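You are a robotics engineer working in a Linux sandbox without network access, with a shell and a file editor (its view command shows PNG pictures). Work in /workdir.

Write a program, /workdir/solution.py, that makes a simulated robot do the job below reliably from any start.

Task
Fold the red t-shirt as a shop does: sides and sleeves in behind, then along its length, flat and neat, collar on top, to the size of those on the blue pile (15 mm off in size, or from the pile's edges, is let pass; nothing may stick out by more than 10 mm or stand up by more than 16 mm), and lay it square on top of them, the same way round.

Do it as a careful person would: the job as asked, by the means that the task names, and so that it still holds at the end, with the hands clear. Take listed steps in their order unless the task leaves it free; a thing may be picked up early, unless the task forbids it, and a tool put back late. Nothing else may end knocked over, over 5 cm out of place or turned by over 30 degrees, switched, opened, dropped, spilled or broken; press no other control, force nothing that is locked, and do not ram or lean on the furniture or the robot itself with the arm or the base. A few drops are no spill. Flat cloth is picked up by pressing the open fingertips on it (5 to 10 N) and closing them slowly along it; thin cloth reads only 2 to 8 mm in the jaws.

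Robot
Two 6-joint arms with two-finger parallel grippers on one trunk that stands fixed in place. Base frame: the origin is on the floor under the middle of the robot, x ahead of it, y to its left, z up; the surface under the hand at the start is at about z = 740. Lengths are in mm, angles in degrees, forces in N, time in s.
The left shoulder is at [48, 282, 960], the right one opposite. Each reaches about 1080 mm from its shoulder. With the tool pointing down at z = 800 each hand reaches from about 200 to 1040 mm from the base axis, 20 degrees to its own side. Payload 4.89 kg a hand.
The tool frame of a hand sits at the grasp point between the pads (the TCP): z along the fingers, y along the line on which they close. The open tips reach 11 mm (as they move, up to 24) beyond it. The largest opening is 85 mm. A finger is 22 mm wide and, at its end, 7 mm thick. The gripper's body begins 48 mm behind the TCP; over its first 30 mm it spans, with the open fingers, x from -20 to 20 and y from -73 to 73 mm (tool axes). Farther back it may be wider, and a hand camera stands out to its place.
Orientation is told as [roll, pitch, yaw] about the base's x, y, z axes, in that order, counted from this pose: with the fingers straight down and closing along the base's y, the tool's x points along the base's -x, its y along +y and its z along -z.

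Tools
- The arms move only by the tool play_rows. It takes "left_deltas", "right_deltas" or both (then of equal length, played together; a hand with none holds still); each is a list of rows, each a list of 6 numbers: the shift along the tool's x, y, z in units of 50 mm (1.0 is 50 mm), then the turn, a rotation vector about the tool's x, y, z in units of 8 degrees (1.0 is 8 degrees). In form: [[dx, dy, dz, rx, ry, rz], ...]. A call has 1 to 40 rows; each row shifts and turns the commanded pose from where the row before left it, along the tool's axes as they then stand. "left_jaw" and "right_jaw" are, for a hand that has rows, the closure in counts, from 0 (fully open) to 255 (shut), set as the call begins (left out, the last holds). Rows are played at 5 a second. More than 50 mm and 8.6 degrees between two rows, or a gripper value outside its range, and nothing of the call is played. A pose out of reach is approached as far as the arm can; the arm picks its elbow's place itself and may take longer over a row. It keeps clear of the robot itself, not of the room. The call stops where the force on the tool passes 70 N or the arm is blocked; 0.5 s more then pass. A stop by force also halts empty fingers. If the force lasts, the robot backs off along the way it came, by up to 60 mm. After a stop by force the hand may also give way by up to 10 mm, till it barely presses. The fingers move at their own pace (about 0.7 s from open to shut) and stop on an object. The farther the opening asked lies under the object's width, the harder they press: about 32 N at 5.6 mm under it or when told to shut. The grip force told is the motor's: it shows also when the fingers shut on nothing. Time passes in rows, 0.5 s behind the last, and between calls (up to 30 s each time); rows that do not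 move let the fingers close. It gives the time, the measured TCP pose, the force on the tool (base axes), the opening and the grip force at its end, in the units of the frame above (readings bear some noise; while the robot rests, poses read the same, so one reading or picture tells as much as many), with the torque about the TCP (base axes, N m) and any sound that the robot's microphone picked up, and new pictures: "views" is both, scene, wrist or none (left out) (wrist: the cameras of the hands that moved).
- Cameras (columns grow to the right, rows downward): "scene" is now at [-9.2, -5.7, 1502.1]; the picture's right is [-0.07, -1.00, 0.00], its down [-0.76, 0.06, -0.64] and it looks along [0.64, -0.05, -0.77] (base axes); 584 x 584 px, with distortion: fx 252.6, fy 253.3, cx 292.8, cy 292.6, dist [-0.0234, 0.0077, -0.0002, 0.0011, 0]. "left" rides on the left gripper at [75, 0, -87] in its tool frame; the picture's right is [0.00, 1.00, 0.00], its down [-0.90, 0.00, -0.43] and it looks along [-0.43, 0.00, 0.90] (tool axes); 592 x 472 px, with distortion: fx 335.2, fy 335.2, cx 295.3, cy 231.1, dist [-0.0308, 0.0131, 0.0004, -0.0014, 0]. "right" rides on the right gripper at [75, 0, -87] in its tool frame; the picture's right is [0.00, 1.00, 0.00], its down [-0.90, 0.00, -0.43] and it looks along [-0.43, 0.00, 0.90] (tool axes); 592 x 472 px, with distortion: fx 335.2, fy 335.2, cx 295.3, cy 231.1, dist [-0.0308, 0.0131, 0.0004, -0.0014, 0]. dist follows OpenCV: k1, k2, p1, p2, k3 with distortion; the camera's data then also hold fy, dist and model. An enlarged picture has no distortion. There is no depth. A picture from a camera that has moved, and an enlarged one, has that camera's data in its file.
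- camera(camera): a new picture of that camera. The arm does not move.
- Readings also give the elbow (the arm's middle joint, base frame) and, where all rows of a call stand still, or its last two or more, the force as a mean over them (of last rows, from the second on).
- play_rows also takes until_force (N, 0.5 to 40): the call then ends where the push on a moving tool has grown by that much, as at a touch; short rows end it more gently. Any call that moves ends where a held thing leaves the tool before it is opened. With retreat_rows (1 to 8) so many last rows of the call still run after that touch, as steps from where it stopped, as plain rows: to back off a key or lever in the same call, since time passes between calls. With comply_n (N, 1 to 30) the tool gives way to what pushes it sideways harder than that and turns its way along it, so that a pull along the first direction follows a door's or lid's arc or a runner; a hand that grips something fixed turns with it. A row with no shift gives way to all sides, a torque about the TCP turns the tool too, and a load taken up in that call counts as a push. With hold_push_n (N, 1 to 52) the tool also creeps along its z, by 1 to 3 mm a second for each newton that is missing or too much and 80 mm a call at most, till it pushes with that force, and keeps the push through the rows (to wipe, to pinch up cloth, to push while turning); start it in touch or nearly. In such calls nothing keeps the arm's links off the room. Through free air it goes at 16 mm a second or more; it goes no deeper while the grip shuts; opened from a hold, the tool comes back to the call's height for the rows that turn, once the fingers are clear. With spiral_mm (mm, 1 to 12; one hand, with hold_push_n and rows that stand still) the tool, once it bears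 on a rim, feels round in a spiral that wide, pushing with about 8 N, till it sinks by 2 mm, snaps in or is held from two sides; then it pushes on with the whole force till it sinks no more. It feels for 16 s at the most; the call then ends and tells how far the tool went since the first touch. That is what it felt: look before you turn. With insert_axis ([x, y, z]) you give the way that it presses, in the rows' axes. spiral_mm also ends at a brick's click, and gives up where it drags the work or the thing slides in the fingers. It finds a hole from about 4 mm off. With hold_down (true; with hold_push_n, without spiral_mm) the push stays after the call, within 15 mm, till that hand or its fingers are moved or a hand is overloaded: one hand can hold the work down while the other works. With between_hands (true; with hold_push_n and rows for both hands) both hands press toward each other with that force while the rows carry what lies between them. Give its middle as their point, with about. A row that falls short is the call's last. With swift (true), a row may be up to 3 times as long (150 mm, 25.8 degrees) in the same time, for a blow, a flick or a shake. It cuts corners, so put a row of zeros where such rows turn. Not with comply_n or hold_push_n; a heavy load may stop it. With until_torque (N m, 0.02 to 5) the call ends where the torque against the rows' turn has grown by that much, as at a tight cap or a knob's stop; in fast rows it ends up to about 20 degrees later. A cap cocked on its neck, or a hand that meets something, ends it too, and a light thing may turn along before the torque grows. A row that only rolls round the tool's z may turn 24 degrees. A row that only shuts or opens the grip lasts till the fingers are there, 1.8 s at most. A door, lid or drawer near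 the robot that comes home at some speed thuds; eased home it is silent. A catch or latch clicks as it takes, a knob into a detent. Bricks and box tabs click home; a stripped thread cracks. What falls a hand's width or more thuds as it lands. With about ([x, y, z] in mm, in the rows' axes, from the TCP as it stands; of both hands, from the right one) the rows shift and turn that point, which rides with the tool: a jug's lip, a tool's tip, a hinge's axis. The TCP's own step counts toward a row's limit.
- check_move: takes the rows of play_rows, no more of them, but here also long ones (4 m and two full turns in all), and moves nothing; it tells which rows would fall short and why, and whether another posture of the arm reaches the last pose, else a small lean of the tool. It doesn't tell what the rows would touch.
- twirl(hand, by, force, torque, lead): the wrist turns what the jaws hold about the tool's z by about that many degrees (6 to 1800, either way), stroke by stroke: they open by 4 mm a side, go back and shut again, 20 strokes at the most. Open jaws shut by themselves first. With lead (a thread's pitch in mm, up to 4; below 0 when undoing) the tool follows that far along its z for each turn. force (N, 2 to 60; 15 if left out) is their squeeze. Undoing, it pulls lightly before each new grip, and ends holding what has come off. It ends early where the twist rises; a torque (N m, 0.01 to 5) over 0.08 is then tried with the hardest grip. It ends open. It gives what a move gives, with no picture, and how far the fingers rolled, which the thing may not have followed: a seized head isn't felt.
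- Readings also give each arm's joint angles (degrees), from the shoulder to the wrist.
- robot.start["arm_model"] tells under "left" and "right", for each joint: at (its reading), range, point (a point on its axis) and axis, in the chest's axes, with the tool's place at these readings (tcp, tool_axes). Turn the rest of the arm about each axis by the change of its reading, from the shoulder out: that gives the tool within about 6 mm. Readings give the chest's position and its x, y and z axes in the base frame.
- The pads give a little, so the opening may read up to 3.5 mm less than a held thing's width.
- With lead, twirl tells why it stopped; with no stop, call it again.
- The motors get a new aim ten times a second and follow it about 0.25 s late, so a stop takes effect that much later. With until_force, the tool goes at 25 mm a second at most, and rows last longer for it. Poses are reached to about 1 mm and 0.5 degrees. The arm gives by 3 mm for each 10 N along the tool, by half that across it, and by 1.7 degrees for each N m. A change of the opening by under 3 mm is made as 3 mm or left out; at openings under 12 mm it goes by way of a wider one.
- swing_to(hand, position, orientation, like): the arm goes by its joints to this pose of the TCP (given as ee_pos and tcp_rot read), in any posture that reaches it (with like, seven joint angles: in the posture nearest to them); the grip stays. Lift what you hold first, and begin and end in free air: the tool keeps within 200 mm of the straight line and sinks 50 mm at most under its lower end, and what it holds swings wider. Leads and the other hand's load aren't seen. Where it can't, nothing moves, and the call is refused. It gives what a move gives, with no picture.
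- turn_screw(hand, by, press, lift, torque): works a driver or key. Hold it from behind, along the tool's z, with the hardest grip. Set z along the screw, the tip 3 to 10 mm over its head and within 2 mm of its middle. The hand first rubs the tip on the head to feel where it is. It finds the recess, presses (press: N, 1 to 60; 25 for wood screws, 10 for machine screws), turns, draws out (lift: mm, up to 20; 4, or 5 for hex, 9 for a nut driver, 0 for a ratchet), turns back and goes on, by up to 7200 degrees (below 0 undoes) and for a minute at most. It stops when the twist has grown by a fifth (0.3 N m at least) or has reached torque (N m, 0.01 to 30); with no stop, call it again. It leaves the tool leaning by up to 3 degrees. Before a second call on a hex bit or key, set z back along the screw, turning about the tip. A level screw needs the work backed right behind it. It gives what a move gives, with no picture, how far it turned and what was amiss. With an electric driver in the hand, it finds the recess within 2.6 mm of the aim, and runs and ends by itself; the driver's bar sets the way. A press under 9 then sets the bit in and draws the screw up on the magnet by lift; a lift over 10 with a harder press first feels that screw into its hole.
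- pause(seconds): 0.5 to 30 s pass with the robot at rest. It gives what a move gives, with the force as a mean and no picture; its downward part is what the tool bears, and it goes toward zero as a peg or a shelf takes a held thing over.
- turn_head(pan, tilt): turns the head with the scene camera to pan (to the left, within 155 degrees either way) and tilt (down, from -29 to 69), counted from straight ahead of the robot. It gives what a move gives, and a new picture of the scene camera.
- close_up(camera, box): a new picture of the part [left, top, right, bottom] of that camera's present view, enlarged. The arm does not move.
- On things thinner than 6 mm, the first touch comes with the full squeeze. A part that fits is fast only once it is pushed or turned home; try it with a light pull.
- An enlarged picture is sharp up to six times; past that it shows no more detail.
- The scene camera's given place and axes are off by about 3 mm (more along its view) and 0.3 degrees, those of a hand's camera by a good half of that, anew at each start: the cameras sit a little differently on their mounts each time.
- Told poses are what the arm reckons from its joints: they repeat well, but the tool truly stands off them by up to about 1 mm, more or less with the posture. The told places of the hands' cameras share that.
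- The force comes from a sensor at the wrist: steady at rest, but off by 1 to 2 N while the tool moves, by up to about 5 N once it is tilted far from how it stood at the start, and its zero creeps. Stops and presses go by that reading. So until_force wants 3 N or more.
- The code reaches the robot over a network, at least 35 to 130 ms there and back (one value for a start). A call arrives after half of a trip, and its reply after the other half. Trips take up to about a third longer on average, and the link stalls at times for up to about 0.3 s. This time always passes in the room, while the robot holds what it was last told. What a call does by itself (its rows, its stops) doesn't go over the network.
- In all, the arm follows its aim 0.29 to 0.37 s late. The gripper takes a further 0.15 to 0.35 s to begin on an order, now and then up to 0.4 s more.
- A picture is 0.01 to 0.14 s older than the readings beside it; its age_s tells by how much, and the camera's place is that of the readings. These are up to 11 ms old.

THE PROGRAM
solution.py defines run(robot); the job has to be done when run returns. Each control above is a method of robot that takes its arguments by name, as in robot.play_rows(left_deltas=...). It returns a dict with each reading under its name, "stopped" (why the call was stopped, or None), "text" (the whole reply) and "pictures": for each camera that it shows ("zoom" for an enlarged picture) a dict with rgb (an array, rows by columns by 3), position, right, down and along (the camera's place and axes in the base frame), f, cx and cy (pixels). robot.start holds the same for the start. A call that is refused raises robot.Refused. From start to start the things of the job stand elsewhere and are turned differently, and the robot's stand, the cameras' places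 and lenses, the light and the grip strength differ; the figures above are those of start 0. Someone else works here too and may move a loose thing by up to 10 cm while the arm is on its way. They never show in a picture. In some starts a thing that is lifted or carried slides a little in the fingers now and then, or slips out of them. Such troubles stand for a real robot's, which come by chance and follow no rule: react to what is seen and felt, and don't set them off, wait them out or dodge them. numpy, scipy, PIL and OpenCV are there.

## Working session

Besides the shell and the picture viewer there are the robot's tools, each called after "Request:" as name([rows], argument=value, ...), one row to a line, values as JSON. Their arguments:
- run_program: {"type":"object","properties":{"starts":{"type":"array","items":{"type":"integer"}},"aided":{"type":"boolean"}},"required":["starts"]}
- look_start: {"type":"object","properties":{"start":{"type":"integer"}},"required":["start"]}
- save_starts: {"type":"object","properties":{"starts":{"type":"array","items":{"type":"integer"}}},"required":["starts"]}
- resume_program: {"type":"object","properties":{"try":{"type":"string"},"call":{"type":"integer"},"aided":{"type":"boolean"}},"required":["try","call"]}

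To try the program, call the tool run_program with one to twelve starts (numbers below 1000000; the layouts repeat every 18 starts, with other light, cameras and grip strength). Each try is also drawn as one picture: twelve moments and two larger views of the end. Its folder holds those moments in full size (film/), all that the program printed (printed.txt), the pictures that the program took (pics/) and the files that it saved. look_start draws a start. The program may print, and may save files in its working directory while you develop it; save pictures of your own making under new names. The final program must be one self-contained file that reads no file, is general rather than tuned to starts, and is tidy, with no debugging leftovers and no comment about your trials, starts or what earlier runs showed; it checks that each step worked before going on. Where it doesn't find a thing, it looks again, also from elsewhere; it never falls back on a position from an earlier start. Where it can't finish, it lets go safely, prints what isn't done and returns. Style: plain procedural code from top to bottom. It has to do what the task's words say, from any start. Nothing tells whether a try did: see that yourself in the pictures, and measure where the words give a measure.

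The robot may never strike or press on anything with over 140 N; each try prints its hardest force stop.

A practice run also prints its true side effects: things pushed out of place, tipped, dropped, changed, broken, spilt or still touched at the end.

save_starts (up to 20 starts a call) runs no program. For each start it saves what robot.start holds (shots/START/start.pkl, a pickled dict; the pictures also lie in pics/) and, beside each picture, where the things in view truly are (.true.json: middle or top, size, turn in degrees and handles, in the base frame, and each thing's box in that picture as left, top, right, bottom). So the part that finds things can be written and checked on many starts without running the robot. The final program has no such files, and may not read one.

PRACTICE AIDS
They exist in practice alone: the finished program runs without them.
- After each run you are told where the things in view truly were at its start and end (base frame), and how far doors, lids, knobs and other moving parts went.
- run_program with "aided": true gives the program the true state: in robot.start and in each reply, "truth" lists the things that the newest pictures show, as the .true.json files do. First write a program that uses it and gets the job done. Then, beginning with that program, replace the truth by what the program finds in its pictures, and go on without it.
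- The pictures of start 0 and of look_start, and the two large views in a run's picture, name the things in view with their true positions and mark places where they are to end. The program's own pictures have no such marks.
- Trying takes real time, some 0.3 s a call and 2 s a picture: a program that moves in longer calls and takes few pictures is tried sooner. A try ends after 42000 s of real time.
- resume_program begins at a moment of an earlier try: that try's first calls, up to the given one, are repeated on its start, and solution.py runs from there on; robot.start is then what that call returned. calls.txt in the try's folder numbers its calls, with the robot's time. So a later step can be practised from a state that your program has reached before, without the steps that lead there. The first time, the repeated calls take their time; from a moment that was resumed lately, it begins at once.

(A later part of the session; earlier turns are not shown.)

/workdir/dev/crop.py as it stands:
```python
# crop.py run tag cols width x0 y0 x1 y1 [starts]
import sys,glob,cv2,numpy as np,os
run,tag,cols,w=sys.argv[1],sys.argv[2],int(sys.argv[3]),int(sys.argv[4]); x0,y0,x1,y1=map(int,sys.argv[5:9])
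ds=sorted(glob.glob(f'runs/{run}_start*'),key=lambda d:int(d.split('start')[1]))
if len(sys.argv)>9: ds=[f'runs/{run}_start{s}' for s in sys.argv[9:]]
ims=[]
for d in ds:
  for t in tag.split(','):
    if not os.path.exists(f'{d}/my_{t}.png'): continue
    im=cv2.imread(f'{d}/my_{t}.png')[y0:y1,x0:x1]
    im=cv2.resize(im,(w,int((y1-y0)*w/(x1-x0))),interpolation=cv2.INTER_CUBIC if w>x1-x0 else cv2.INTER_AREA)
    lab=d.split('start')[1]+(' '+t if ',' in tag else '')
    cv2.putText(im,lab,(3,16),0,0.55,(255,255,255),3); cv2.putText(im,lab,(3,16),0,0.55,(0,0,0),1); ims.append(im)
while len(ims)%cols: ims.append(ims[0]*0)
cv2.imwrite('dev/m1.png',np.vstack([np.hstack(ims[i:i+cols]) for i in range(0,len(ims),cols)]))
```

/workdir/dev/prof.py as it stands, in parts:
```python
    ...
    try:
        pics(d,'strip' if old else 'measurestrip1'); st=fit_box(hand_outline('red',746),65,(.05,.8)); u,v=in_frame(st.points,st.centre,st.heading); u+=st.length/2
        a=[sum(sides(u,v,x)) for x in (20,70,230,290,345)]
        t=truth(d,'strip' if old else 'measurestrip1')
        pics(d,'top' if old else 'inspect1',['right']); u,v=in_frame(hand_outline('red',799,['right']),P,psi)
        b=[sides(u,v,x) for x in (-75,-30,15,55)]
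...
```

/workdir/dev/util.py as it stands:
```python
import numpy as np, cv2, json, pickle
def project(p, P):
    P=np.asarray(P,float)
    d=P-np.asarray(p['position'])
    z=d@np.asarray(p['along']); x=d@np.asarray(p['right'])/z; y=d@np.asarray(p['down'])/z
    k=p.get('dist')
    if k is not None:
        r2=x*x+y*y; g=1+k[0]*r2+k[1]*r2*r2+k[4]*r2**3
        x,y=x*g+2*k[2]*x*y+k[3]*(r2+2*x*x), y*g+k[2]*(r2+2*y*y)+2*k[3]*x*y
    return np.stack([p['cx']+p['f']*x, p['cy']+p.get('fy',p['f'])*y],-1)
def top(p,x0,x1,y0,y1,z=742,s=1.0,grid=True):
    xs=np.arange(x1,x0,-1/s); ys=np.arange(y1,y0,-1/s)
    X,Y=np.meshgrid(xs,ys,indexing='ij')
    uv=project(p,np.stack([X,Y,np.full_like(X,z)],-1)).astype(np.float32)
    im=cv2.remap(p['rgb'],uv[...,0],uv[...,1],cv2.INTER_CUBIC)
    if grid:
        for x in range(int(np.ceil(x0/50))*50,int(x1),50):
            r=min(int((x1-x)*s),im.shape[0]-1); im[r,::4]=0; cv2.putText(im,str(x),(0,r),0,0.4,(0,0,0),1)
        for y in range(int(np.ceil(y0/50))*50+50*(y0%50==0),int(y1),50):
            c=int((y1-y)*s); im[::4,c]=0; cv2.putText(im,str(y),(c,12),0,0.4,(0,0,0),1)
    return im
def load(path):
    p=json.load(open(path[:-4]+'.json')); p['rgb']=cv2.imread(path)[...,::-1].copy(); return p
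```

Request:
run_program(starts=[112,113,114,115,116,117,118,119,120,121,122,123], aided=true)

```text
start 112: the program ran to its end; ended at 71 s after 30 calls; force stops 0; side effects: none; picture: runs/009_start112/film.png
truly, at the start (base frame, mm): red t-shirt middle [665.0, 35.0, 742.0], its own corners (two of the hem, then the upper outer ends) [[460.0, 186.0, 742.0], [460.0, -116.0, 743.0], [766.0, -195.0, 743.0], [766.0, 265.0, 743.0]], the middle of its top edge [845.0, 35.0, 742.0], 100% lying open; folded blue t-shirt middle [536.0, -236.0, 770.0], turned -89.0 degrees; folded blue t-shirt middle [541.0, -230.0, 750.0], turned -91.0 degrees; pink napkin middle [567.0, 470.0, 746.0], its own corners [[453.0, 561.0, 744.0], [466.0, 317.0, 753.0], [569.0, 544.0, 745.0], [702.0, 576.0, 744.0]], 66% lying open; pink knob middle [570.0, -435.0, 755.0], turned -90.0 degrees; yellow knob middle [632.0, -435.0, 755.0], turned -90.0 degrees; green knob middle [694.0, -435.0, 755.0], turned -90.0 degrees
truly, at the end (base frame, mm): red t-shirt middle [530.0, -242.0, 793.0], its own corners (two of the hem, then the upper outer ends) [[616.0, -179.0, 790.0], [611.0, -260.0, 792.0], [591.0, -224.0, 787.0], [572.0, -268.0, 796.0]], the middle of its top edge [632.0, -248.0, 782.0], 30% lying open; folded blue t-shirt middle [536.0, -236.0, 770.0], turned -89.0 degrees; folded blue t-shirt middle [541.0, -230.0, 750.0], turned -91.0 degrees; pink knob middle [570.0, -435.0, 755.0], turned -90.0 degrees; yellow knob middle [632.0, -435.0, 755.0], turned -90.0 degrees; green knob middle [694.0, -435.0, 755.0], turned -90.0 degrees; thumb nut middle [765.0, -435.0, 749.0], turned -90.0 degrees; heart ring middle [575.0, -545.0, 758.0], turned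 -78.0 degrees; thumb nut middle [827.0, -435.0, 749.0], turned -90.0 degrees
Done: the shirt lies folded, 201 x 190 mm on a pile of 198 x 177 mm, its edges within 11 mm.

start 113: the program ran to its end; ended at 68 s after 29 calls; force stops 0; side effects: none; picture: runs/009_start113/film.png
truly, at the start (base frame, mm): red t-shirt middle [665.0, -15.0, 742.0], its own corners (two of the hem, then the upper outer ends) [[460.0, 136.0, 742.0], [460.0, -166.0, 743.0], [766.0, -245.0, 743.0], [766.0, 215.0, 743.0]], the middle of its top edge [845.0, -15.0, 742.0], 100% lying open; folded blue t-shirt middle [531.0, -291.0, 770.0], turned -90.0 degrees; folded blue t-shirt middle [537.0, -285.0, 750.0], turned -93.0 degrees; pink napkin middle [567.0, 420.0, 746.0], its own corners [[453.0, 511.0, 744.0], [466.0, 267.0, 753.0], [569.0, 494.0, 745.0], [702.0, 526.0, 744.0]], 66% lying open; napkin tray middle [850.0, 430.0, 749.0], turned -90.0 degrees; pink knob middle [570.0, -485.0, 755.0], turned -90.0 degrees; yellow knob middle [632.0, -485.0, 755.0], turned -90.0 degrees; green knob middle [694.0, -485.0, 755.0], turned -90.0 degrees
truly, at the end (base frame, mm): red t-shirt middle [521.0, -294.0, 794.0], its own corners (two of the hem, then the upper outer ends) [[586.0, -255.0, 805.0], [597.0, -325.0, 797.0], [577.0, -286.0, 788.0], [567.0, -315.0, 803.0]], the middle of its top edge [620.0, -296.0, 782.0], 29% lying open; folded blue t-shirt middle [531.0, -291.0, 770.0], turned -90.0 degrees; folded blue t-shirt middle [537.0, -285.0, 750.0], turned -93.0 degrees; pink knob middle [570.0, -485.0, 755.0], turned -90.0 degrees; yellow knob middle [632.0, -485.0, 755.0], turned -90.0 degrees; green knob middle [694.0, -485.0, 755.0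], turned -90.0 degrees; thumb nut middle [765.0, -485.0, 749.0], turned -90.0 degrees; heart ring middle [575.0, -595.0, 758.0], turned -78.0 degrees; thumb nut middle [827.0, -485.0, 749.0], turned -90.0 degrees
Done: the shirt lies folded, 204 x 182 mm on a pile of 200 x 181 mm, its edges within 3 mm.

start 114: the program ran to its end; ended at 70 s after 30 calls; force stops 0; side effects: none; picture: runs/009_start114/film.png
truly, at the start (base frame, mm): red t-shirt middle [665.0, -65.0, 742.0], its own corners (two of the hem, then the upper outer ends) [[460.0, 86.0, 742.0], [460.0, -216.0, 743.0], [766.0, -295.0, 743.0], [766.0, 165.0, 743.0]], the middle of its top edge [845.0, -65.0, 742.0], 100% lying open; folded blue t-shirt middle [554.0, -337.0, 770.0], turned -86.0 degrees; folded blue t-shirt middle [560.0, -331.0, 750.0], turned -88.0 degrees; pink knob middle [570.0, -535.0, 755.0], turned -90.0 degrees; yellow knob middle [632.0, -535.0, 755.0], turned -90.0 degrees; pink napkin middle [567.0, 370.0, 746.0], its own corners [[453.0, 461.0, 744.0], [466.0, 217.0, 753.0], [569.0, 444.0, 745.0], [702.0, 476.0, 744.0]], 66% lying open; green knob middle [694.0, -535.0, 755.0], turned -90.0 degrees; napkin tray middle [850.0, 380.0, 749.0], turned -90.0 degrees; thumb nut middle [765.0, -535.0, 749.0], turned -90.0 degrees; heart ring middle [575.0, -645.0, 758.0], turned -78.0 degrees; blue cup lid middle [820.0, 540.0, 755.0], turned -90.0 degrees; thumb nut middle [827.0, -535.0, 749.0], turned -90.0 degrees; triangle ring middle [579.0, -731.0, 758.0], turned -99.0 degrees; onigiri press base middle [700.0, -730.0, 797.0], turned -90.0 degrees
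truly, at the end (base frame, mm): red t-shirt middle [546.0, -334.0, 794.0], its own corners (two of the hem, then the upper outer ends) [[622.0, -291.0, 795.0], [615.0, -367.0, 796.0], [609.0, -318.0, 790.0], [587.0, -349.0, 802.0]], the middle of its top edge [643.0, -317.0, 782.0], 30% lying open; folded blue t-shirt middle [554.0, -337.0, 770.0], turned -86.0 degrees; folded blue t-shirt middle [560.0, -331.0, 750.0], turned -88.0 degrees; yellow knob middle [632.0, -535.0, 755.0], turned -90.0 degrees; pink knob middle [570.0, -535.0, 755.0], turned -90.0 degrees; green knob middle [694.0, -535.0, 755.0], turned -90.0 degrees; thumb nut middle [765.0, -535.0, 749.0], turned -90.0 degrees; heart ring middle [575.0, -645.0, 758.0], turned -78.0 degrees; thumb nut middle [827.0, -535.0, 749.0], turned -90.0 degrees
Done: the shirt lies folded, 202 x 188 mm on a pile of 198 x 180 mm, its edges within 9 mm.

start 115: the program ran to its end; ended at 67 s after 32 calls; force stops 0; side effects: none; picture: runs/009_start115/film.png
truly, at the start (base frame, mm): red t-shirt middle [715.0, 35.0, 742.0], its own corners (two of the hem, then the upper outer ends) [[510.0, 186.0, 742.0], [510.0, -115.0, 743.0], [816.0, -195.0, 743.0], [816.0, 266.0, 743.0]], the middle of its top edge [895.0, 35.0, 742.0], 100% lying open; folded blue t-shirt middle [605.0, -235.0, 770.0], turned -85.0 degrees; yellow knob middle [682.0, -435.0, 755.0], turned -90.0 degrees; green knob middle [744.0, -435.0, 755.0], turned -90.0 degrees; folded blue t-shirt middle [611.0, -229.0, 750.0], turned -88.0 degrees; pink napkin middle [617.0, 470.0, 746.0], its own corners [[503.0, 561.0, 744.0], [516.0, 318.0, 753.0], [619.0, 544.0, 745.0], [752.0, 576.0, 744.0]], 66% lying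 open; pink knob middle [620.0, -435.0, 755.0], turned -90.0 degrees; thumb nut middle [815.0, -435.0, 749.0], turned -90.0 degrees; thumb nut middle [877.0, -435.0, 749.0], turned -90.0 degrees; napkin tray middle [900.0, 480.0, 749.0], turned -90.0 degrees; heart ring middle [625.0, -545.0, 758.0], turned -78.0 degrees; blue cup lid middle [870.0, 640.0, 755.0], turned -90.0 degrees; onigiri press base middle [750.0, -630.0, 797.0], turned -90.0 degrees; triangle ring middle [629.0, -630.0, 758.0], turned -99.0 degrees
truly, at the end (base frame, mm): red t-shirt middle [598.0, -236.0, 793.0], its own corners (two of the hem, then the upper outer ends) [[677.0, -159.0, 787.0], [676.0, -270.0, 791.0], [653.0, -215.0, 787.0], [650.0, -238.0, 798.0]], the middle of its top edge [697.0, -229.0, 782.0], 31% lying open; folded blue t-shirt middle [605.0, -235.0, 770.0], turned -85.0 degrees; folded blue t-shirt middle [611.0, -229.0, 750.0], turned -88.0 degrees; yellow knob middle [682.0, -435.0, 755.0], turned -90.0 degrees; pink knob middle [620.0, -435.0, 755.0], turned -90.0 degrees; green knob middle [744.0, -435.0, 755.0], turned -90.0 degrees; thumb nut middle [815.0, -435.0, 749.0], turned -90.0 degrees; heart ring middle [625.0, -545.0, 758.0], turned -78.0 degrees; thumb nut middle [877.0, -435.0, 749.0], turned -90.0 degrees
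Not done: the shirt does not lie folded square on the pile, as the shirt lies 203 x 199 mm on a pile of 201 x 183 mm, with an edge 9 mm off

start 116: the program ran to its end; ended at 62 s after 30 calls; force stops 0; side effects: none; picture: runs/009_start116/film.png
truly, at the start (base frame, mm): red t-shirt middle [715.0, -15.0, 742.0], its own corners (two of the hem, then the upper outer ends) [[510.0, 136.0, 742.0], [510.0, -166.0, 743.0], [816.0, -245.0, 743.0], [816.0, 215.0, 743.0]], the middle of its top edge [895.0, -15.0, 742.0], 100% lying open; folded blue t-shirt middle [599.0, -283.0, 770.0], turned -86.0 degrees; folded blue t-shirt middle [604.0, -277.0, 750.0], turned -89.0 degrees; pink knob middle [620.0, -485.0, 755.0], turned -90.0 degrees; yellow knob middle [682.0, -485.0, 755.0], turned -90.0 degrees; pink napkin middle [617.0, 420.0, 746.0], its own corners [[503.0, 511.0, 744.0], [516.0, 267.0, 753.0], [619.0, 494.0, 745.0], [752.0, 526.0, 744.0]], 66% lying open; green knob middle [744.0, -485.0, 755.0], turned -90.0 degrees; heart ring middle [625.0, -595.0, 758.0], turned -78.0 degrees; thumb nut middle [815.0, -485.0, 749.0], turned -90.0 degrees
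truly, at the end (base frame, mm): red t-shirt middle [592.0, -285.0, 792.0], its own corners (two of the hem, then the upper outer ends) [[668.0, -252.0, 791.0], [672.0, -300.0, 792.0], [650.0, -252.0, 793.0], [640.0, -308.0, 795.0]], the middle of its top edge [692.0, -284.0, 783.0], 29% lying open; folded blue t-shirt middle [599.0, -283.0, 770.0], turned -86.0 degrees; folded blue t-shirt middle [604.0, -277.0, 750.0], turned -89.0 degrees; yellow knob middle [682.0, -485.0, 755.0], turned -90.0 degrees; pink knob middle [620.0, -485.0, 755.0], turned -90.0 degrees; green knob middle [744.0, -485.0, 755.0], turned -90.0 degrees; thumb nut middle [815.0, -485.0, 749.0], turned -90.0 degrees; heart ring middle [625.0, -595.0, 758.0], turned -78.0 degrees; thumb nut middle [877.0, -485.0, 749.0], turned -90.0 degrees
Done: the shirt lies folded, 201 x 187 mm on a pile of 199 x 179 mm, its edges within 7 mm.

start 117: the program ran to its end; ended at 63 s after 29 calls; force stops 0; side effects: none; picture: runs/009_start117/film.png
truly, at the start (base frame, mm): red t-shirt middle [615.0, -65.0, 742.0], its own corners (two of the hem, then the upper outer ends) [[410.0, 86.0, 742.0], [410.0, -216.0, 743.0], [716.0, -295.0, 743.0], [716.0, 165.0, 743.0]], the middle of its top edge [795.0, -65.0, 742.0], 100% lying open; folded blue t-shirt middle [498.0, -340.0, 770.0], turned -98.0 degrees; folded blue t-shirt middle [504.0, -335.0, 750.0], turned -100.0 degrees; pink napkin middle [517.0, 370.0, 746.0], its own corners [[403.0, 461.0, 744.0], [416.0, 217.0, 753.0], [519.0, 444.0, 745.0], [652.0, 476.0, 744.0]], 66% lying open; napkin tray middle [800.0, 380.0, 749.0], turned -90.0 degrees; pink knob middle [520.0, -535.0, 755.0], turned -90.0 degrees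; yellow knob middle [582.0, -535.0, 755.0], turned -90.0 degrees; green knob middle [644.0, -535.0, 755.0], turned -90.0 degrees; thumb nut middle [715.0, -535.0, 749.0], turned -90.0 degrees; blue cup lid middle [770.0, 540.0, 755.0], turned -90.0 degrees; heart ring middle [525.0, -645.0, 758.0], turned -78.0 degrees
truly, at the end (base frame, mm): red t-shirt middle [492.0, -339.0, 795.0], its own corners (two of the hem, then the upper outer ends) [[570.0, -318.0, 797.0], [570.0, -372.0, 795.0], [552.0, -333.0, 787.0], [534.0, -363.0, 805.0]], the middle of its top edge [592.0, -351.0, 782.0], 29% lying open; folded blue t-shirt middle [498.0, -340.0, 770.0], turned -98.0 degrees; folded blue t-shirt middle [504.0, -335.0, 750.0], turned -100.0 degrees; pink knob middle [520.0, -535.0, 755.0], turned -90.0 degrees; yellow knob middle [582.0, -535.0, 755.0], turned -90.0 degrees; green knob middle [644.0, -535.0, 755.0], turned -90.0 degrees; thumb nut middle [715.0, -535.0, 749.0], turned -90.0 degrees; heart ring middle [525.0, -645.0, 758.0], turned -78.0 degrees; thumb nut middle [777.0, -535.0, 749.0], turned -90.0 degrees
Done: the shirt lies folded, 202 x 180 mm on a pile of 200 x 182 mm, its edges within 4 mm.

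start 118: the program ran to its end; ended at 67 s after 29 calls; force stops 0; side effects: none; picture: runs/009_start118/film.png
truly, at the start (base frame, mm): red t-shirt middle [665.0, -65.0, 742.0], its own corners (two of the hem, then the upper outer ends) [[460.0, 86.0, 742.0], [460.0, -216.0, 743.0], [766.0, -295.0, 743.0], [766.0, 165.0, 743.0]], the middle of its top edge [845.0, -65.0, 742.0], 100% lying open; folded blue t-shirt middle [547.0, -323.0, 770.0], turned -88.0 degrees; folded blue t-shirt middle [552.0, -317.0, 750.0], turned -91.0 degrees; green knob middle [694.0, -535.0, 755.0], turned -90.0 degrees; pink napkin middle [567.0, 370.0, 746.0], its own corners [[453.0, 461.0, 744.0], [466.0, 217.0, 753.0], [569.0, 444.0, 745.0], [702.0, 476.0, 744.0]], 66% lying open; yellow knob middle [632.0, -535.0, 755.0], turned -90.0 degrees; pink knob middle [570.0, -535.0, 755.0], turned -90.0 degrees; thumb nut middle [765.0, -535.0, 749.0], turned -90.0 degrees; thumb nut middle [827.0, -535.0, 749.0], turned -90.0 degrees
truly, at the end (base frame, mm): red t-shirt middle [540.0, -322.0, 793.0], its own corners (two of the hem, then the upper outer ends) [[622.0, -256.0, 786.0], [616.0, -339.0, 792.0], [601.0, -307.0, 790.0], [589.0, -341.0, 798.0]], the middle of its top edge [640.0, -319.0, 782.0], 29% lying open; folded blue t-shirt middle [547.0, -323.0, 770.0], turned -88.0 degrees; folded blue t-shirt middle [552.0, -317.0, 750.0], turned -91.0 degrees; yellow knob middle [632.0, -535.0, 755.0], turned -90.0 degrees; pink knob middle [570.0, -535.0, 755.0], turned -90.0 degrees; green knob middle [694.0, -535.0, 755.0], turned -90.0 degrees; thumb nut middle [765.0, -535.0, 749.0], turned -90.0 degrees; heart ring middle [575.0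, -645.0, 758.0], turned -78.0 degrees; thumb nut middle [827.0, -535.0, 749.0], turned -90.0 degrees
Done: the shirt lies folded, 204 x 184 mm on a pile of 200 x 181 mm, its edges within 11 mm.

start 119: the program ran to its end; ended at 65 s after 30 calls; force stops 0; side effects: none; picture: runs/009_start119/film.png
truly, at the start (base frame, mm): red t-shirt middle [665.0, 85.0, 742.0], its own corners (two of the hem, then the upper outer ends) [[460.0, 236.0, 742.0], [460.0, -66.0, 743.0], [766.0, -145.0, 743.0], [766.0, 315.0, 743.0]], the middle of its top edge [845.0, 85.0, 742.0], 100% lying open; folded blue t-shirt middle [550.0, -176.0, 770.0], turned -83.0 degrees; folded blue t-shirt middle [555.0, -169.0, 750.0], turned -86.0 degrees; pink napkin middle [567.0, 520.0, 746.0], its own corners [[453.0, 611.0, 744.0], [466.0, 367.0, 753.0], [569.0, 594.0, 745.0], [702.0, 626.0, 744.0]], 66% lying open; pink knob middle [570.0, -385.0, 755.0], turned -90.0 degrees; yellow knob middle [632.0, -385.0, 755.0], turned -90.0 degrees; green knob middle [694.0, -385.0, 755.0], turned -90.0 degrees
truly, at the end (base frame, mm): red t-shirt middle [544.0, -179.0, 793.0], its own corners (two of the hem, then the upper outer ends) [[615.0, -138.0, 795.0], [629.0, -188.0, 794.0], [605.0, -150.0, 793.0], [591.0, -196.0, 798.0]], the middle of its top edge [641.0, -173.0, 784.0], 30% lying open; folded blue t-shirt middle [550.0, -176.0, 770.0], turned -83.0 degrees; folded blue t-shirt middle [555.0, -169.0, 750.0], turned -86.0 degrees; yellow knob middle [632.0, -385.0, 755.0], turned -90.0 degrees; pink knob middle [570.0, -385.0, 755.0], turned -90.0 degrees; green knob middle [694.0, -385.0, 755.0], turned -90.0 degrees; thumb nut middle [765.0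, -385.0, 749.0], turned -90.0 degrees; heart ring middle [575.0, -495.0, 758.0], turned -78.0 degrees; thumb nut middle [827.0, -385.0, 749.0], turned -90.0 degrees
Done: the shirt lies folded, 202 x 193 mm on a pile of 201 x 181 mm, its edges within 10 mm.

start 120: the program ran to its end; ended at 57 s after 29 calls; force stops 0; side effects: none; picture: runs/009_start120/film.png
truly, at the start (base frame, mm): red t-shirt middle [615.0, -65.0, 742.0], its own corners (two of the hem, then the upper outer ends) [[410.0, 86.0, 742.0], [410.0, -216.0, 743.0], [716.0, -295.0, 743.0], [716.0, 165.0, 743.0]], the middle of its top edge [795.0, -65.0, 742.0], 100% lying open; folded blue t-shirt middle [508.0, -332.0, 770.0], turned -88.0 degrees; folded blue t-shirt middle [513.0, -326.0, 750.0], turned -90.0 degrees; pink napkin middle [517.0, 370.0, 746.0], its own corners [[403.0, 461.0, 744.0], [416.0, 217.0, 753.0], [519.0, 444.0, 745.0], [652.0, 476.0, 744.0]], 66% lying open; napkin tray middle [800.0, 380.0, 749.0], turned -90.0 degrees; yellow knob middle [582.0, -535.0, 755.0], turned -90.0 degrees; pink knob middle [520.0, -535.0, 755.0], turned -90.0 degrees; green knob middle [644.0, -535.0, 755.0], turned -90.0 degrees; thumb nut middle [715.0, -535.0, 749.0], turned -90.0 degrees
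truly, at the end (base frame, mm): red t-shirt middle [558.0, 5.0, 747.0], its own corners (two of the hem, then the upper outer ends) [[430.0, -143.0, 742.0], [485.0, -165.0, 741.0], [554.0, 113.0, 741.0], [624.0, 65.0, 745.0]], the middle of its top edge [643.0, 148.0, 742.0], 51% lying open; folded blue t-shirt middle [508.0, -332.0, 770.0], turned -88.0 degrees; folded blue t-shirt middle [513.0, -326.0, 750.0], turned -90.0 degrees
Not done: the shirt does not lie folded square on the pile, as the sides did not fold in to the width of the pile

start 121: the program ran to its end; ended at 64 s after 29 calls; force stops 0; side effects: none; picture: runs/009_start121/film.png
truly, at the start (base frame, mm): red t-shirt middle [615.0, -15.0, 742.0], its own corners (two of the hem, then the upper outer ends) [[410.0, 136.0, 742.0], [410.0, -166.0, 743.0], [716.0, -245.0, 743.0], [716.0, 215.0, 743.0]], the middle of its top edge [795.0, -15.0, 742.0], 100% lying open; folded blue t-shirt middle [498.0, -295.0, 770.0], turned -84.0 degrees; folded blue t-shirt middle [503.0, -288.0, 750.0], turned -87.0 degrees; pink napkin middle [517.0, 420.0, 746.0], its own corners [[403.0, 511.0, 744.0], [416.0, 267.0, 753.0], [519.0, 494.0, 745.0], [652.0, 526.0, 744.0]], 66% lying open; pink knob middle [520.0, -485.0, 755.0], turned -90.0 degrees; yellow knob middle [582.0, -485.0, 755.0], turned -90.0 degrees; green knob middle [644.0, -485.0, 755.0], turned -90.0 degrees; napkin tray middle [800.0, 430.0, 749.0], turned -90.0 degrees; thumb nut middle [715.0, -485.0, 749.0], turned -90.0 degrees; thumb nut middle [777.0, -485.0, 749.0], turned -90.0 degrees; heart ring middle [525.0, -595.0, 758.0], turned -78.0 degrees
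truly, at the end (base frame, mm): red t-shirt middle [490.0, -295.0, 793.0], its own corners (two of the hem, then the upper outer ends) [[570.0, -244.0, 792.0], [558.0, -328.0, 798.0], [553.0, -289.0, 789.0], [535.0, -308.0, 801.0]], the middle of its top edge [587.0, -276.0, 782.0], 31% lying open; folded blue t-shirt middle [498.0, -295.0, 770.0], turned -84.0 degrees; folded blue t-shirt middle [503.0, -288.0, 750.0], turned -87.0 degrees; yellow knob middle [582.0, -485.0, 755.0], turned -90.0 degrees; pink knob middle [520.0, -485.0, 755.0], turned -90.0 degrees; green knob middle [644.0, -485.0, 755.0], turned -90.0 degrees; thumb nut middle [715.0, -485.0, 749.0], turned -90.0 degrees; heart ring middle [525.0, -595.0, 758.0], turned -78.0 degrees; thumb nut middle [777.0, -485.0, 749.0], turned -90.0 degrees
Done: the shirt lies folded, 203 x 190 mm on a pile of 199 x 182 mm, its edges within 10 mm.

start 122: the program ran to its end; ended at 65 s after 30 calls; force stops 0; side effects: none; picture: runs/009_start122/film.png
truly, at the start (base frame, mm): red t-shirt middle [665.0, 35.0, 742.0], its own corners (two of the hem, then the upper outer ends) [[460.0, 186.0, 742.0], [460.0, -116.0, 743.0], [766.0, -195.0, 743.0], [766.0, 265.0, 743.0]], the middle of its top edge [845.0, 35.0, 742.0], 100% lying open; folded blue t-shirt middle [546.0, -233.0, 770.0], turned -89.0 degrees; folded blue t-shirt middle [552.0, -226.0, 750.0], turned -92.0 degrees; pink napkin middle [567.0, 470.0, 746.0], its own corners [[453.0, 561.0, 744.0], [466.0, 317.0, 753.0], [569.0, 544.0, 745.0], [702.0, 576.0, 744.0]], 66% lying open; napkin tray middle [850.0, 480.0, 749.0], turned -90.0 degrees; pink knob middle [570.0, -435.0, 755.0], turned -90.0 degrees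; yellow knob middle [632.0, -435.0, 755.0], turned -90.0 degrees; green knob middle [694.0, -435.0, 755.0], turned -90.0 degrees; thumb nut middle [765.0, -435.0, 749.0], turned -90.0 degrees; blue cup lid middle [820.0, 640.0, 755.0], turned -90.0 degrees; heart ring middle [575.0, -545.0, 758.0], turned -78.0 degrees
truly, at the end (base frame, mm): red t-shirt middle [539.0, -235.0, 794.0], its own corners (two of the hem, then the upper outer ends) [[625.0, -184.0, 792.0], [604.0, -261.0, 790.0], [600.0, -230.0, 790.0], [586.0, -245.0, 803.0]], the middle of its top edge [635.0, -232.0, 782.0], 30% lying open; folded blue t-shirt middle [546.0, -233.0, 770.0], turned -89.0 degrees; folded blue t-shirt middle [552.0, -226.0, 750.0], turned -92.0 degrees; yellow knob middle [632.0, -435.0, 755.0], turned -90.0 degrees; pink knob middle [570.0, -435.0, 755.0], turned -90.0 degrees; green knob middle [694.0, -435.0, 755.0], turned -90.0 degrees; thumb nut middle [765.0, -435.0, 749.0], turned -90.0 degrees; heart ring middle [575.0, -545.0, 758.0], turned -78.0 degrees; thumb nut middle [827.0, -435.0, 749.0], turned -90.0 degrees
Done: the shirt lies folded, 204 x 185 mm on a pile of 200 x 181 mm, its edges within 4 mm.

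start 123: the program ran to its end; ended at 62 s after 30 calls; force stops 0; side effects: none; picture: runs/009_start123/film.png
truly, at the start (base frame, mm): red t-shirt middle [615.0, -15.0, 742.0], its own corners (two of the hem, then the upper outer ends) [[410.0, 136.0, 742.0], [410.0, -166.0, 743.0], [716.0, -245.0, 743.0], [716.0, 215.0, 743.0]], the middle of its top edge [795.0, -15.0, 742.0], 100% lying open; folded blue t-shirt middle [495.0, -287.0, 770.0], turned -100.0 degrees; folded blue t-shirt middle [502.0, -282.0, 750.0], turned -102.0 degrees; pink napkin middle [517.0, 420.0, 746.0], its own corners [[403.0, 511.0, 744.0], [416.0, 267.0, 753.0], [519.0, 494.0, 745.0], [652.0, 526.0, 744.0]], 66% lying open; napkin tray middle [800.0, 430.0, 749.0], turned -90.0 degrees; green knob middle [644.0, -485.0, 755.0], turned -90.0 degrees; yellow knob middle [582.0, -485.0, 755.0], turned -90.0 degrees; thumb nut middle [715.0, -485.0, 749.0], turned -90.0 degrees; pink knob middle [520.0, -485.0, 755.0], turned -90.0 degrees; thumb nut middle [777.0, -485.0, 749.0], turned -90.0 degrees; blue cup lid middle [770.0, 590.0, 755.0], turned -90.0 degrees
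truly, at the end (base frame, mm): red t-shirt middle [492.0, -289.0, 794.0], its own corners (two of the hem, then the upper outer ends) [[585.0, -252.0, 789.0], [565.0, -323.0, 791.0], [549.0, -279.0, 794.0], [547.0, -294.0, 806.0]], the middle of its top edge [589.0, -313.0, 782.0], 30% lying open; folded blue t-shirt middle [495.0, -287.0, 770.0], turned -100.0 degrees; folded blue t-shirt middle [502.0, -282.0, 750.0], turned -102.0 degrees; pink knob middle [520.0, -485.0, 755.0], turned -90.0 degrees; yellow knob middle [582.0, -485.0, 755.0], turned -90.0 degrees; green knob middle [644.0, -485.0, 755.0], turned -90.0 degrees; thumb nut middle [715.0, -485.0, 749.0], turned -90.0 degrees; heart ring middle [525.0, -595.0, 758.0], turned -78.0 degrees; thumb nut middle [777.0, -485.0, 749.0], turned -90.0 degrees
Done: the shirt lies folded, 197 x 191 mm on a pile of 198 x 180 mm, its edges within 11 mm.
```

```bash
cd /workdir; sed -i "s/hand_outline('red',746)/hand_outline(latest(*HANDS),'red',746)/; s/hand_outline('red',799,\['right'\])/hand_outline(latest('right'),'red',799)/" dev/prof.py; python3 dev/prof.py 009; grep -h PARALLAX runs/009_start*/log.txt | tr '\n' ' '; python3 dev/ev.py 009 inspect1_right 799; grep -h "RESULT measure_strip\|RESULT fold_sides" runs/009_start*/log.txt | paste - - | cut -c1-200; grep "pinch  " runs/009_start120/log.txt | cut -c1-220
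```

```text
112 (0.7, 62, 25, 15, 1)       strip 168 168 165 165 167 | packet 162 166 178 189 | box  -98 102 -103  87 W190 | hem 175>191 top 23>33
113 (0.7, 55, 25, 15, 0)       strip 174 171 169 169 169 | packet 169 171 177 178 | box -108  96  -88  94 W182 | hem 182>186 top 23>36
114 (0.7, 48, 25, 15, 1)       strip 172 170 170 172 171 | packet 166 171 182 185 | box -103  99  -88 100 W188 | hem 180>189 top 24>35
115 (0.7, 55, 18, 10, 1)       strip 175 174 168 169 170 | packet 172 176 191 198 | box -101 102  -99 100 W199 | hem 180>206 top 22>35
116 (0.7, 55, 32, 15, 1)       strip 168 168 165 165 167 | packet 162 164 179 185 | box -101 100  -97  90 W187 | hem 176>175 top 22>30
117 (0.7, 48, 32, 20, 0)       strip 175 172 168 170 171 | packet 166 170 176 178 | box -100 103  -88  92 W180 | hem 180>178 top 22>36
118 (1.1, 62, 32, 10, 0)       strip 171 171 169 170 171 | packet 164 167 176 183 | box -101 102  -82 102 W184 | hem 178>192 top 22>34
119 (1.1, 55, 25, 20, 1)       strip 174 173 165 166 167 | packet 166 172 184 191 | box -101 100 -100  93 W193 | hem 178>176 top 23>30
120 (1.1, 48, 18, 15, 0) incomplete
121 (0.3, 48, 25, 10, 0)       strip 177 176 174 173 174 | packet 174 178 187 181 | box -102 101  -90 100 W190 | hem 186>193 top 21>35
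122 (0.3, 55, 38, 20, 1)       strip 175 174 176 176 177 | packet 169 172 181 183 | box -103 101  -90  95 W185 | hem 183>190 top 24>34
123 (0.3, 62, 18, 15, 1)       strip 171 169 167 168 168 | packet 170 171 178 189 | box  -93 104 -102  89 W191 | hem 182>187 top 23>34
PARALLAX 752.6565583613142 PARALLAX 762.2400213625469 PARALLAX 759.5995229530025 PARALLAX 765.2143124805527 PARALLAX 753.9791920963893 PARALLAX 761.4943814267208 PARALLAX 760.7589373044325 PARALLAX 754.6643851442856 PARALLAX 762.0921879284616 PARALLAX 760.9982847293417 PARALLAX 762.1685772988078 PARALLAX 759.0269410038655 RESULT fold_sides Box(612.5 105.0 h65.0 L399.6 W169.1 H0.0)	RESULT measure_strip Box(608.6 104.0 h61.9 L395.7 W165.9 H0.0)
RESULT fold_sides Box(608.8 58.3 h65.0 L404.9 W173.1 H0.0)	RESULT measure_strip Box(602.9 58.0 h63.2 L400.3 W169.8 H0.0)
RESULT fold_sides Box(607.6 7.7 h65.0 L396.9 W172.0 H0.0)	RESULT measure_strip Box(605.3 7.3 h62.0 L393.8 W170.6 H0.0)
RESULT fold_sides Box(655.1 110.2 h65.0 L397.6 W174.7 H0.0)	RESULT measure_strip Box(651.0 109.7 h62.6 L394.6 W172.2 H0.0)
RESULT fold_sides Box(663.3 57.7 h65.0 L400.4 W170.6 H0.0)	RESULT measure_strip Box(658.6 58.5 h62.7 L396.1 W167.5 H0.0)
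RESULT fold_sides Box(558.8 7.3 h65.0 L396.5 W173.9 H0.0)	RESULT measure_strip Box(554.4 4.6 h62.6 L394.2 W170.7 H0.0)
RESULT fold_sides Box(608.1 9.5 h65.0 L399.1 W173.0 H0.0)	RESULT measure_strip Box(604.6 4.8 h60.3 L396.0 W170.5 H0.0)
RESULT fold_sides Box(610.1 158.8 h65.0 L403.0 W172.9 H0.0)	RESULT measure_strip Box(602.2 155.6 h61.6 L399.0 W170.5 H0.0)
RESULT fold_sides Box(562.0 6.3 h65.0 L399.1 W172.6 H0.0)	RESULT measure_strip Box(556.9 3.6 h61.3 L395.3 W169.3 H0.0)
RESULT fold_sides Box(552.2 58.9 h65.0 L398.4 W173.8 H0.0)	RESULT measure_strip Box(550.0 56.3 h64.6 L394.3 W174.9 H0.0)
RESULT fold_sides Box(604.3 109.0 h65.0 L395.6 W173.1 H0.0)	RESULT measure_strip Box(601.5 110.6 h64.4 L391.7 W175.5 H0.0)
RESULT fold_sides Box(563.1 55.9 h65.0 L397.7 W172.0 H0.0)	RESULT measure_strip Box(560.7 54.5 h64.6 L392.1 W168.3 H0.0)
pinch          t=9.3 real=42 stop=None l [769.1, 20.6, 767.0] [0.1, 0.0, -1.3] F[-0.1, 0.6, 0.6] o34.0 | r [427.2, 27.9, 768.0] [0.1, 0.1, -1.3] F[0.1, 0.3, 0.3] o34.0
pinch          t=10.8 real=80 stop=None l [769.1, 20.4, 764.7] [0.0, -0.2, -1.3] F[-0.1, 1.2, 7.1] o34.4 | r [427.2, 28.0, 764.7] [0.2, 0.0, -1.3] F[-0.9, -0.4, 7.7] o34.4
pinch          t=12.6 real=166 stop=None l [769.3, 19.8, 765.9] [-0.2, -0.2, -1.3] F[0.1, -0.6, 7.3] o3.3 | r [427.8, 28.0, 765.9] [0.4, -0.2, -1.3] F[0.7, 1.7, 5.3] o3.3
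pinch          t=13.7 real=218 stop=None l [768.2, 20.1, 815.1] [-0.1, 0.1, -1.3] F[-0.2, 0.7, 0.1] o3.0 | r [425.5, 27.5, 816.6] [-0.2, -0.1, -1.3] F[1.0, -0.2, -0.3] o3.3
pinch          t=36.2 real=800 stop=None l [493.2, 27.2, 768.1] [0.0, 0.0, -28.6] F[-0.2, 0.2, 1.1] o48.1 | r [610.4, -37.8, 767.9] [-0.1, 0.0, 151.6] F[0.1, -0.3, 1.1] o48.1
pinch          t=37.6 real=850 stop=None l [493.5, 27.1, 765.6] [0.0, -0.1, -28.6] F[-0.6, 1.3, 7.2] o48.1 | r [610.4, -37.9, 765.0] [-0.2, 0.0, 151.6] F[-0.1, -0.1, 5.2] o48.5
pinch          t=43.5 real=1166 stop=None l [493.5, 26.4, 768.4] [-0.2, -0.1, -28.5] F[-0.2, 1.5, 7.4] o5.9 | r [610.5, -37.5, 767.5] [-0.2, 0.3, 151.6] F[-0.4, -0.3, 6.9] o5.2
pinch          t=46.2 real=1290 stop=None l [493.6, 26.4, 769.4] [-0.3, -0.1, -28.5] F[-0.4, 0.2, 0.2] o48.5 | r [610.2, -37.3, 767.8] [-0.1, 0.3, 151.5] F[0.2, -0.2, 0.2] o48.1
pinch          t=47.3 real=1318 stop=None l [493.4, 26.3, 851.4] [0.2, 0.1, -29.0] F[0.4, 1.0, 0.0] o48.5 | r [609.6, -38.9, 851.0] [0.1, -0.2, 151.5] F[0.2, -0.3, -0.7] o48.1
```

View /workdir/dev/t.png

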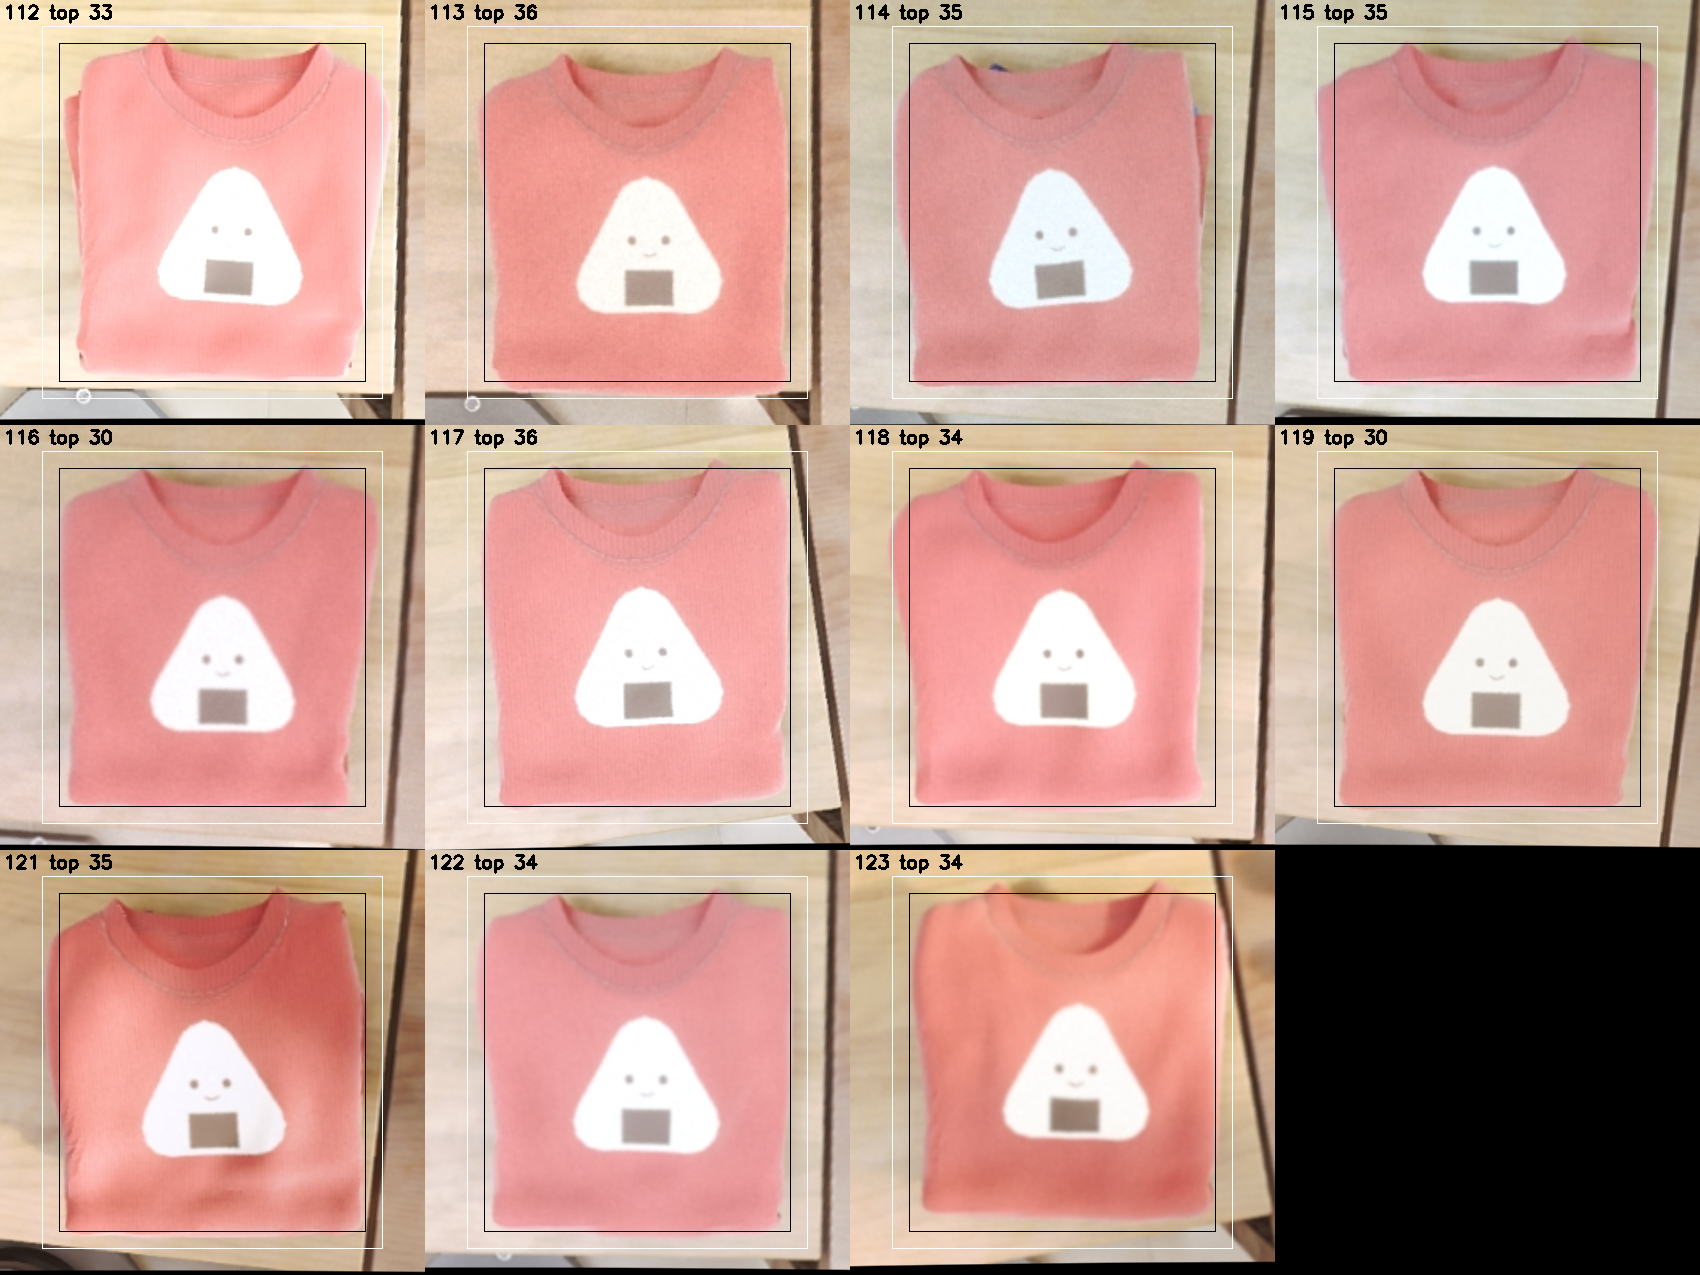

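```bash
cd /workdir; cat dev/final_top.py | head -30; cat dev/util.py | head -40; tail -12 runs/009_start120/log.txt | cut -c1-200; python3 dev/crop.py 009 measurestrip2_left,measurestrip2_right,measurepile1_right,measurepile2_right 2 592 0 0 592 330 120
```

```text
import sys,glob,json; sys.path.insert(0,'dev')
from util import *
def rect(p,C,psi,a0,a1,b0,b1,z,s=1.5):
    A=np.array([np.cos(psi),np.sin(psi)]);B=np.array([-A[1],A[0]])
    a,b=np.meshgrid(np.arange(a1,a0,-1/s),np.arange(b1,b0,-1/s),indexing='ij')
    P=np.dstack([C[0]+a*A[0]+b*B[0],C[1]+a*A[1]+b*B[1],np.full_like(a,z)])
    uv=project(p,P).astype(np.float32)
    return cv2.remap(p['rgb'],uv[...,0],uv[...,1],cv2.INTER_LINEAR)
def pile_of(s):
    t=json.load(open(f'shots/{s%18}/pics/000_scene.true.json'))['things']
    return max((o for o in t if o['name'].startswith('folded blue')),key=lambda o:o['centre'][2])
if __name__=='__main__':
    run,kind,idx=sys.argv[1],sys.argv[2],int(sys.argv[3]); ims=[]
    for d in sorted(glob.glob(f'runs/{run}_start*'),key=lambda d:int(d.split('start')[1])):
        s=int(d.split('start')[1]); o=pile_of(s)
        p=load(sorted(glob.glob(f'{d}/pics/*_{kind}.png'))[idx])
        im=rect(p,o['centre'],np.radians(o['yaw']+90),-135,135,-135,135,float(sys.argv[4]) if len(sys.argv)>4 else 795)
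        for m,c in ((0,(0,0,0)),(10,(255,255,255))):
            cv2.rectangle(im,(int((135-90-m)*1.5),int((135-99.5-m)*1.5)),(int((135+90+m)*1.5),int((135+99.5+m)*1.5)),c,1)
        cv2.putText(im,str(s),(3,18),0,0.6,(0,0,0),2); ims.append(im)
    while len(ims)%4: ims.append(ims[0]*0)
    cv2.imwrite('dev/t.png',np.vstack([np.hstack(ims[i:i+4]) for i in range(0,len(ims),4)])[...,::-1])
import numpy as np, cv2, json, pickle
def project(p, P):
    P=np.asarray(P,float)
    d=P-np.asarray(p['position'])
    z=d@np.asarray(p['along']); x=d@np.asarray(p['right'])/z; y=d@np.asarray(p['down'])/z
    k=p.get('dist')
    if k is not None:
        r2=x*x+y*y; g=1+k[0]*r2+k[1]*r2*r2+k[4]*r2**3
        x,y=x*g+2*k[2]*x*y+k[3]*(r2+2*x*x), y*g+k[2]*(r2+2*y*y)+2*k[3]*x*y
    return np.stack([p['cx']+p['f']*x, p['cy']+p.get('fy',p['f'])*y],-1)
def top(p,x0,x1,y0,y1,z=742,s=1.0,grid=True):
    xs=np.arange(x1,x0,-1/s); ys=np.arange(y1,y0,-1/s)
    X,Y=np.meshgrid(xs,ys,indexing='ij')
    uv=project(p,np.stack([X,Y,np.full_like(X,z)],-1)).astype(np.float32)
    im=cv2.remap(p['rgb'],uv[...,0],uv[...,1],cv2.INTER_CUBIC)
    if grid:
        for x in range(int(np.ceil(x0/50))*50,int(x1),50):
            r=min(int((x1-x)*s),im.shape[0]-1); im[r,::4]=0; cv2.putText(im,str(x),(0,r),0,0.4,(0,0,0),1)
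        for y in range(int(np.ceil(y0/50))*50+50*(y0%50==0),int(y1),50):
            c=int((y1-y)*s); im[::4,c]=0; cv2.putText(im,str(y),(c,12),0,0.4,(0,0,0),1)
    return im
def load(path):
    p=json.load(open(path[:-4]+'.json')); p['rgb']=cv2.imread(path)[...,::-1].copy(); return p
TRUTH measurestrip2 {"name": "folded blue t-shirt", "centre": [513.0, -326.0, 750.0], "size": [180.0, 199.0, 20.0], "yaw": -90.0, "tilt": 0, "foot_top_z": [740.0, 760.0]}
measurestrip2  t=51.8 real=1332 stop=None l [623.3, 125.6, 933.8] [0.3, 0.1, 61.6] F[-0.3, 1.1, 0.9] o48.5 | r [507.6, -86.6, 933.9] [0.0, 0.1, 61.0] F[0.7, 0.1, -0.1] o48.1
TRUTH measurestrip3 {"name": "red t-shirt", "centre": [558.0, 5.0, 747.0], "corners": [[393.0, -119.0, 743.0], [545.0, -198.0, 747.0], [707.0, 111.0, 754.0], [564.0, 180.0, 749.0]], "top_z": 763.0, "o
TRUTH measurestrip3 {"name": "folded blue t-shirt", "centre": [508.0, -332.0, 770.0], "size": [180.0, 199.0, 20.0], "yaw": -88.0, "tilt": 0, "foot_top_z": [760.0, 781.0]}
TRUTH measurestrip3 {"name": "folded blue t-shirt", "centre": [513.0, -326.0, 750.0], "size": [180.0, 199.0, 20.0], "yaw": -90.0, "tilt": 0, "foot_top_z": [740.0, 760.0]}
measurestrip3  t=52.8 real=1337 stop=None l [644.9, 109.1, 964.0] [-0.2, -0.1, 61.5] F[-0.3, 0.7, 0.2] o48.5 | r [528.7, -102.4, 963.2] [0.4, -0.3, 61.7] F[0.2, 0.8, 0.0] o48.1
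TRUTH measurestrip4 {"name": "red t-shirt", "centre": [558.0, 5.0, 747.0], "corners": [[393.0, -119.0, 743.0], [545.0, -198.0, 747.0], [707.0, 111.0, 754.0], [564.0, 180.0, 749.0]], "top_z": 763.0, "o
TRUTH measurestrip4 {"name": "folded blue t-shirt", "centre": [508.0, -332.0, 770.0], "size": [180.0, 199.0, 20.0], "yaw": -88.0, "tilt": 0, "foot_top_z": [760.0, 781.0]}
TRUTH measurestrip4 {"name": "folded blue t-shirt", "centre": [513.0, -326.0, 750.0], "size": [180.0, 199.0, 20.0], "yaw": -90.0, "tilt": 0, "foot_top_z": [740.0, 760.0]}
measurestrip4  t=53.8 real=1341 stop=None l [666.3, 97.5, 993.6] [-0.2, -0.1, 61.5] F[0.4, 0.6, -0.1] o48.5 | r [551.3, -113.9, 995.0] [-0.3, 0.0, 61.2] F[0.5, 0.2, -0.1] o48.1
letgo          t=55.3 real=1345 stop=None l [666.0, 97.4, 993.9] [0.2, 0.1, 61.5] F[0.1, 0.6, 0.2] o40.3 | r [551.2, -114.0, 994.8] [-0.3, 0.0, 61.2] F[0.2, 0.2, -0.1] o40.0
letgo          t=56.6 real=1349 stop=None l [665.6, 97.5, 1094.0] [0.2, 0.1, 61.5] F[-0.1, 0.2, 0.3] o40.3 | r [551.1, -114.2, 1094.4] [-0.4, 0.0, 61.2] F[0.7, 0.3, -0.2] o40.0
```

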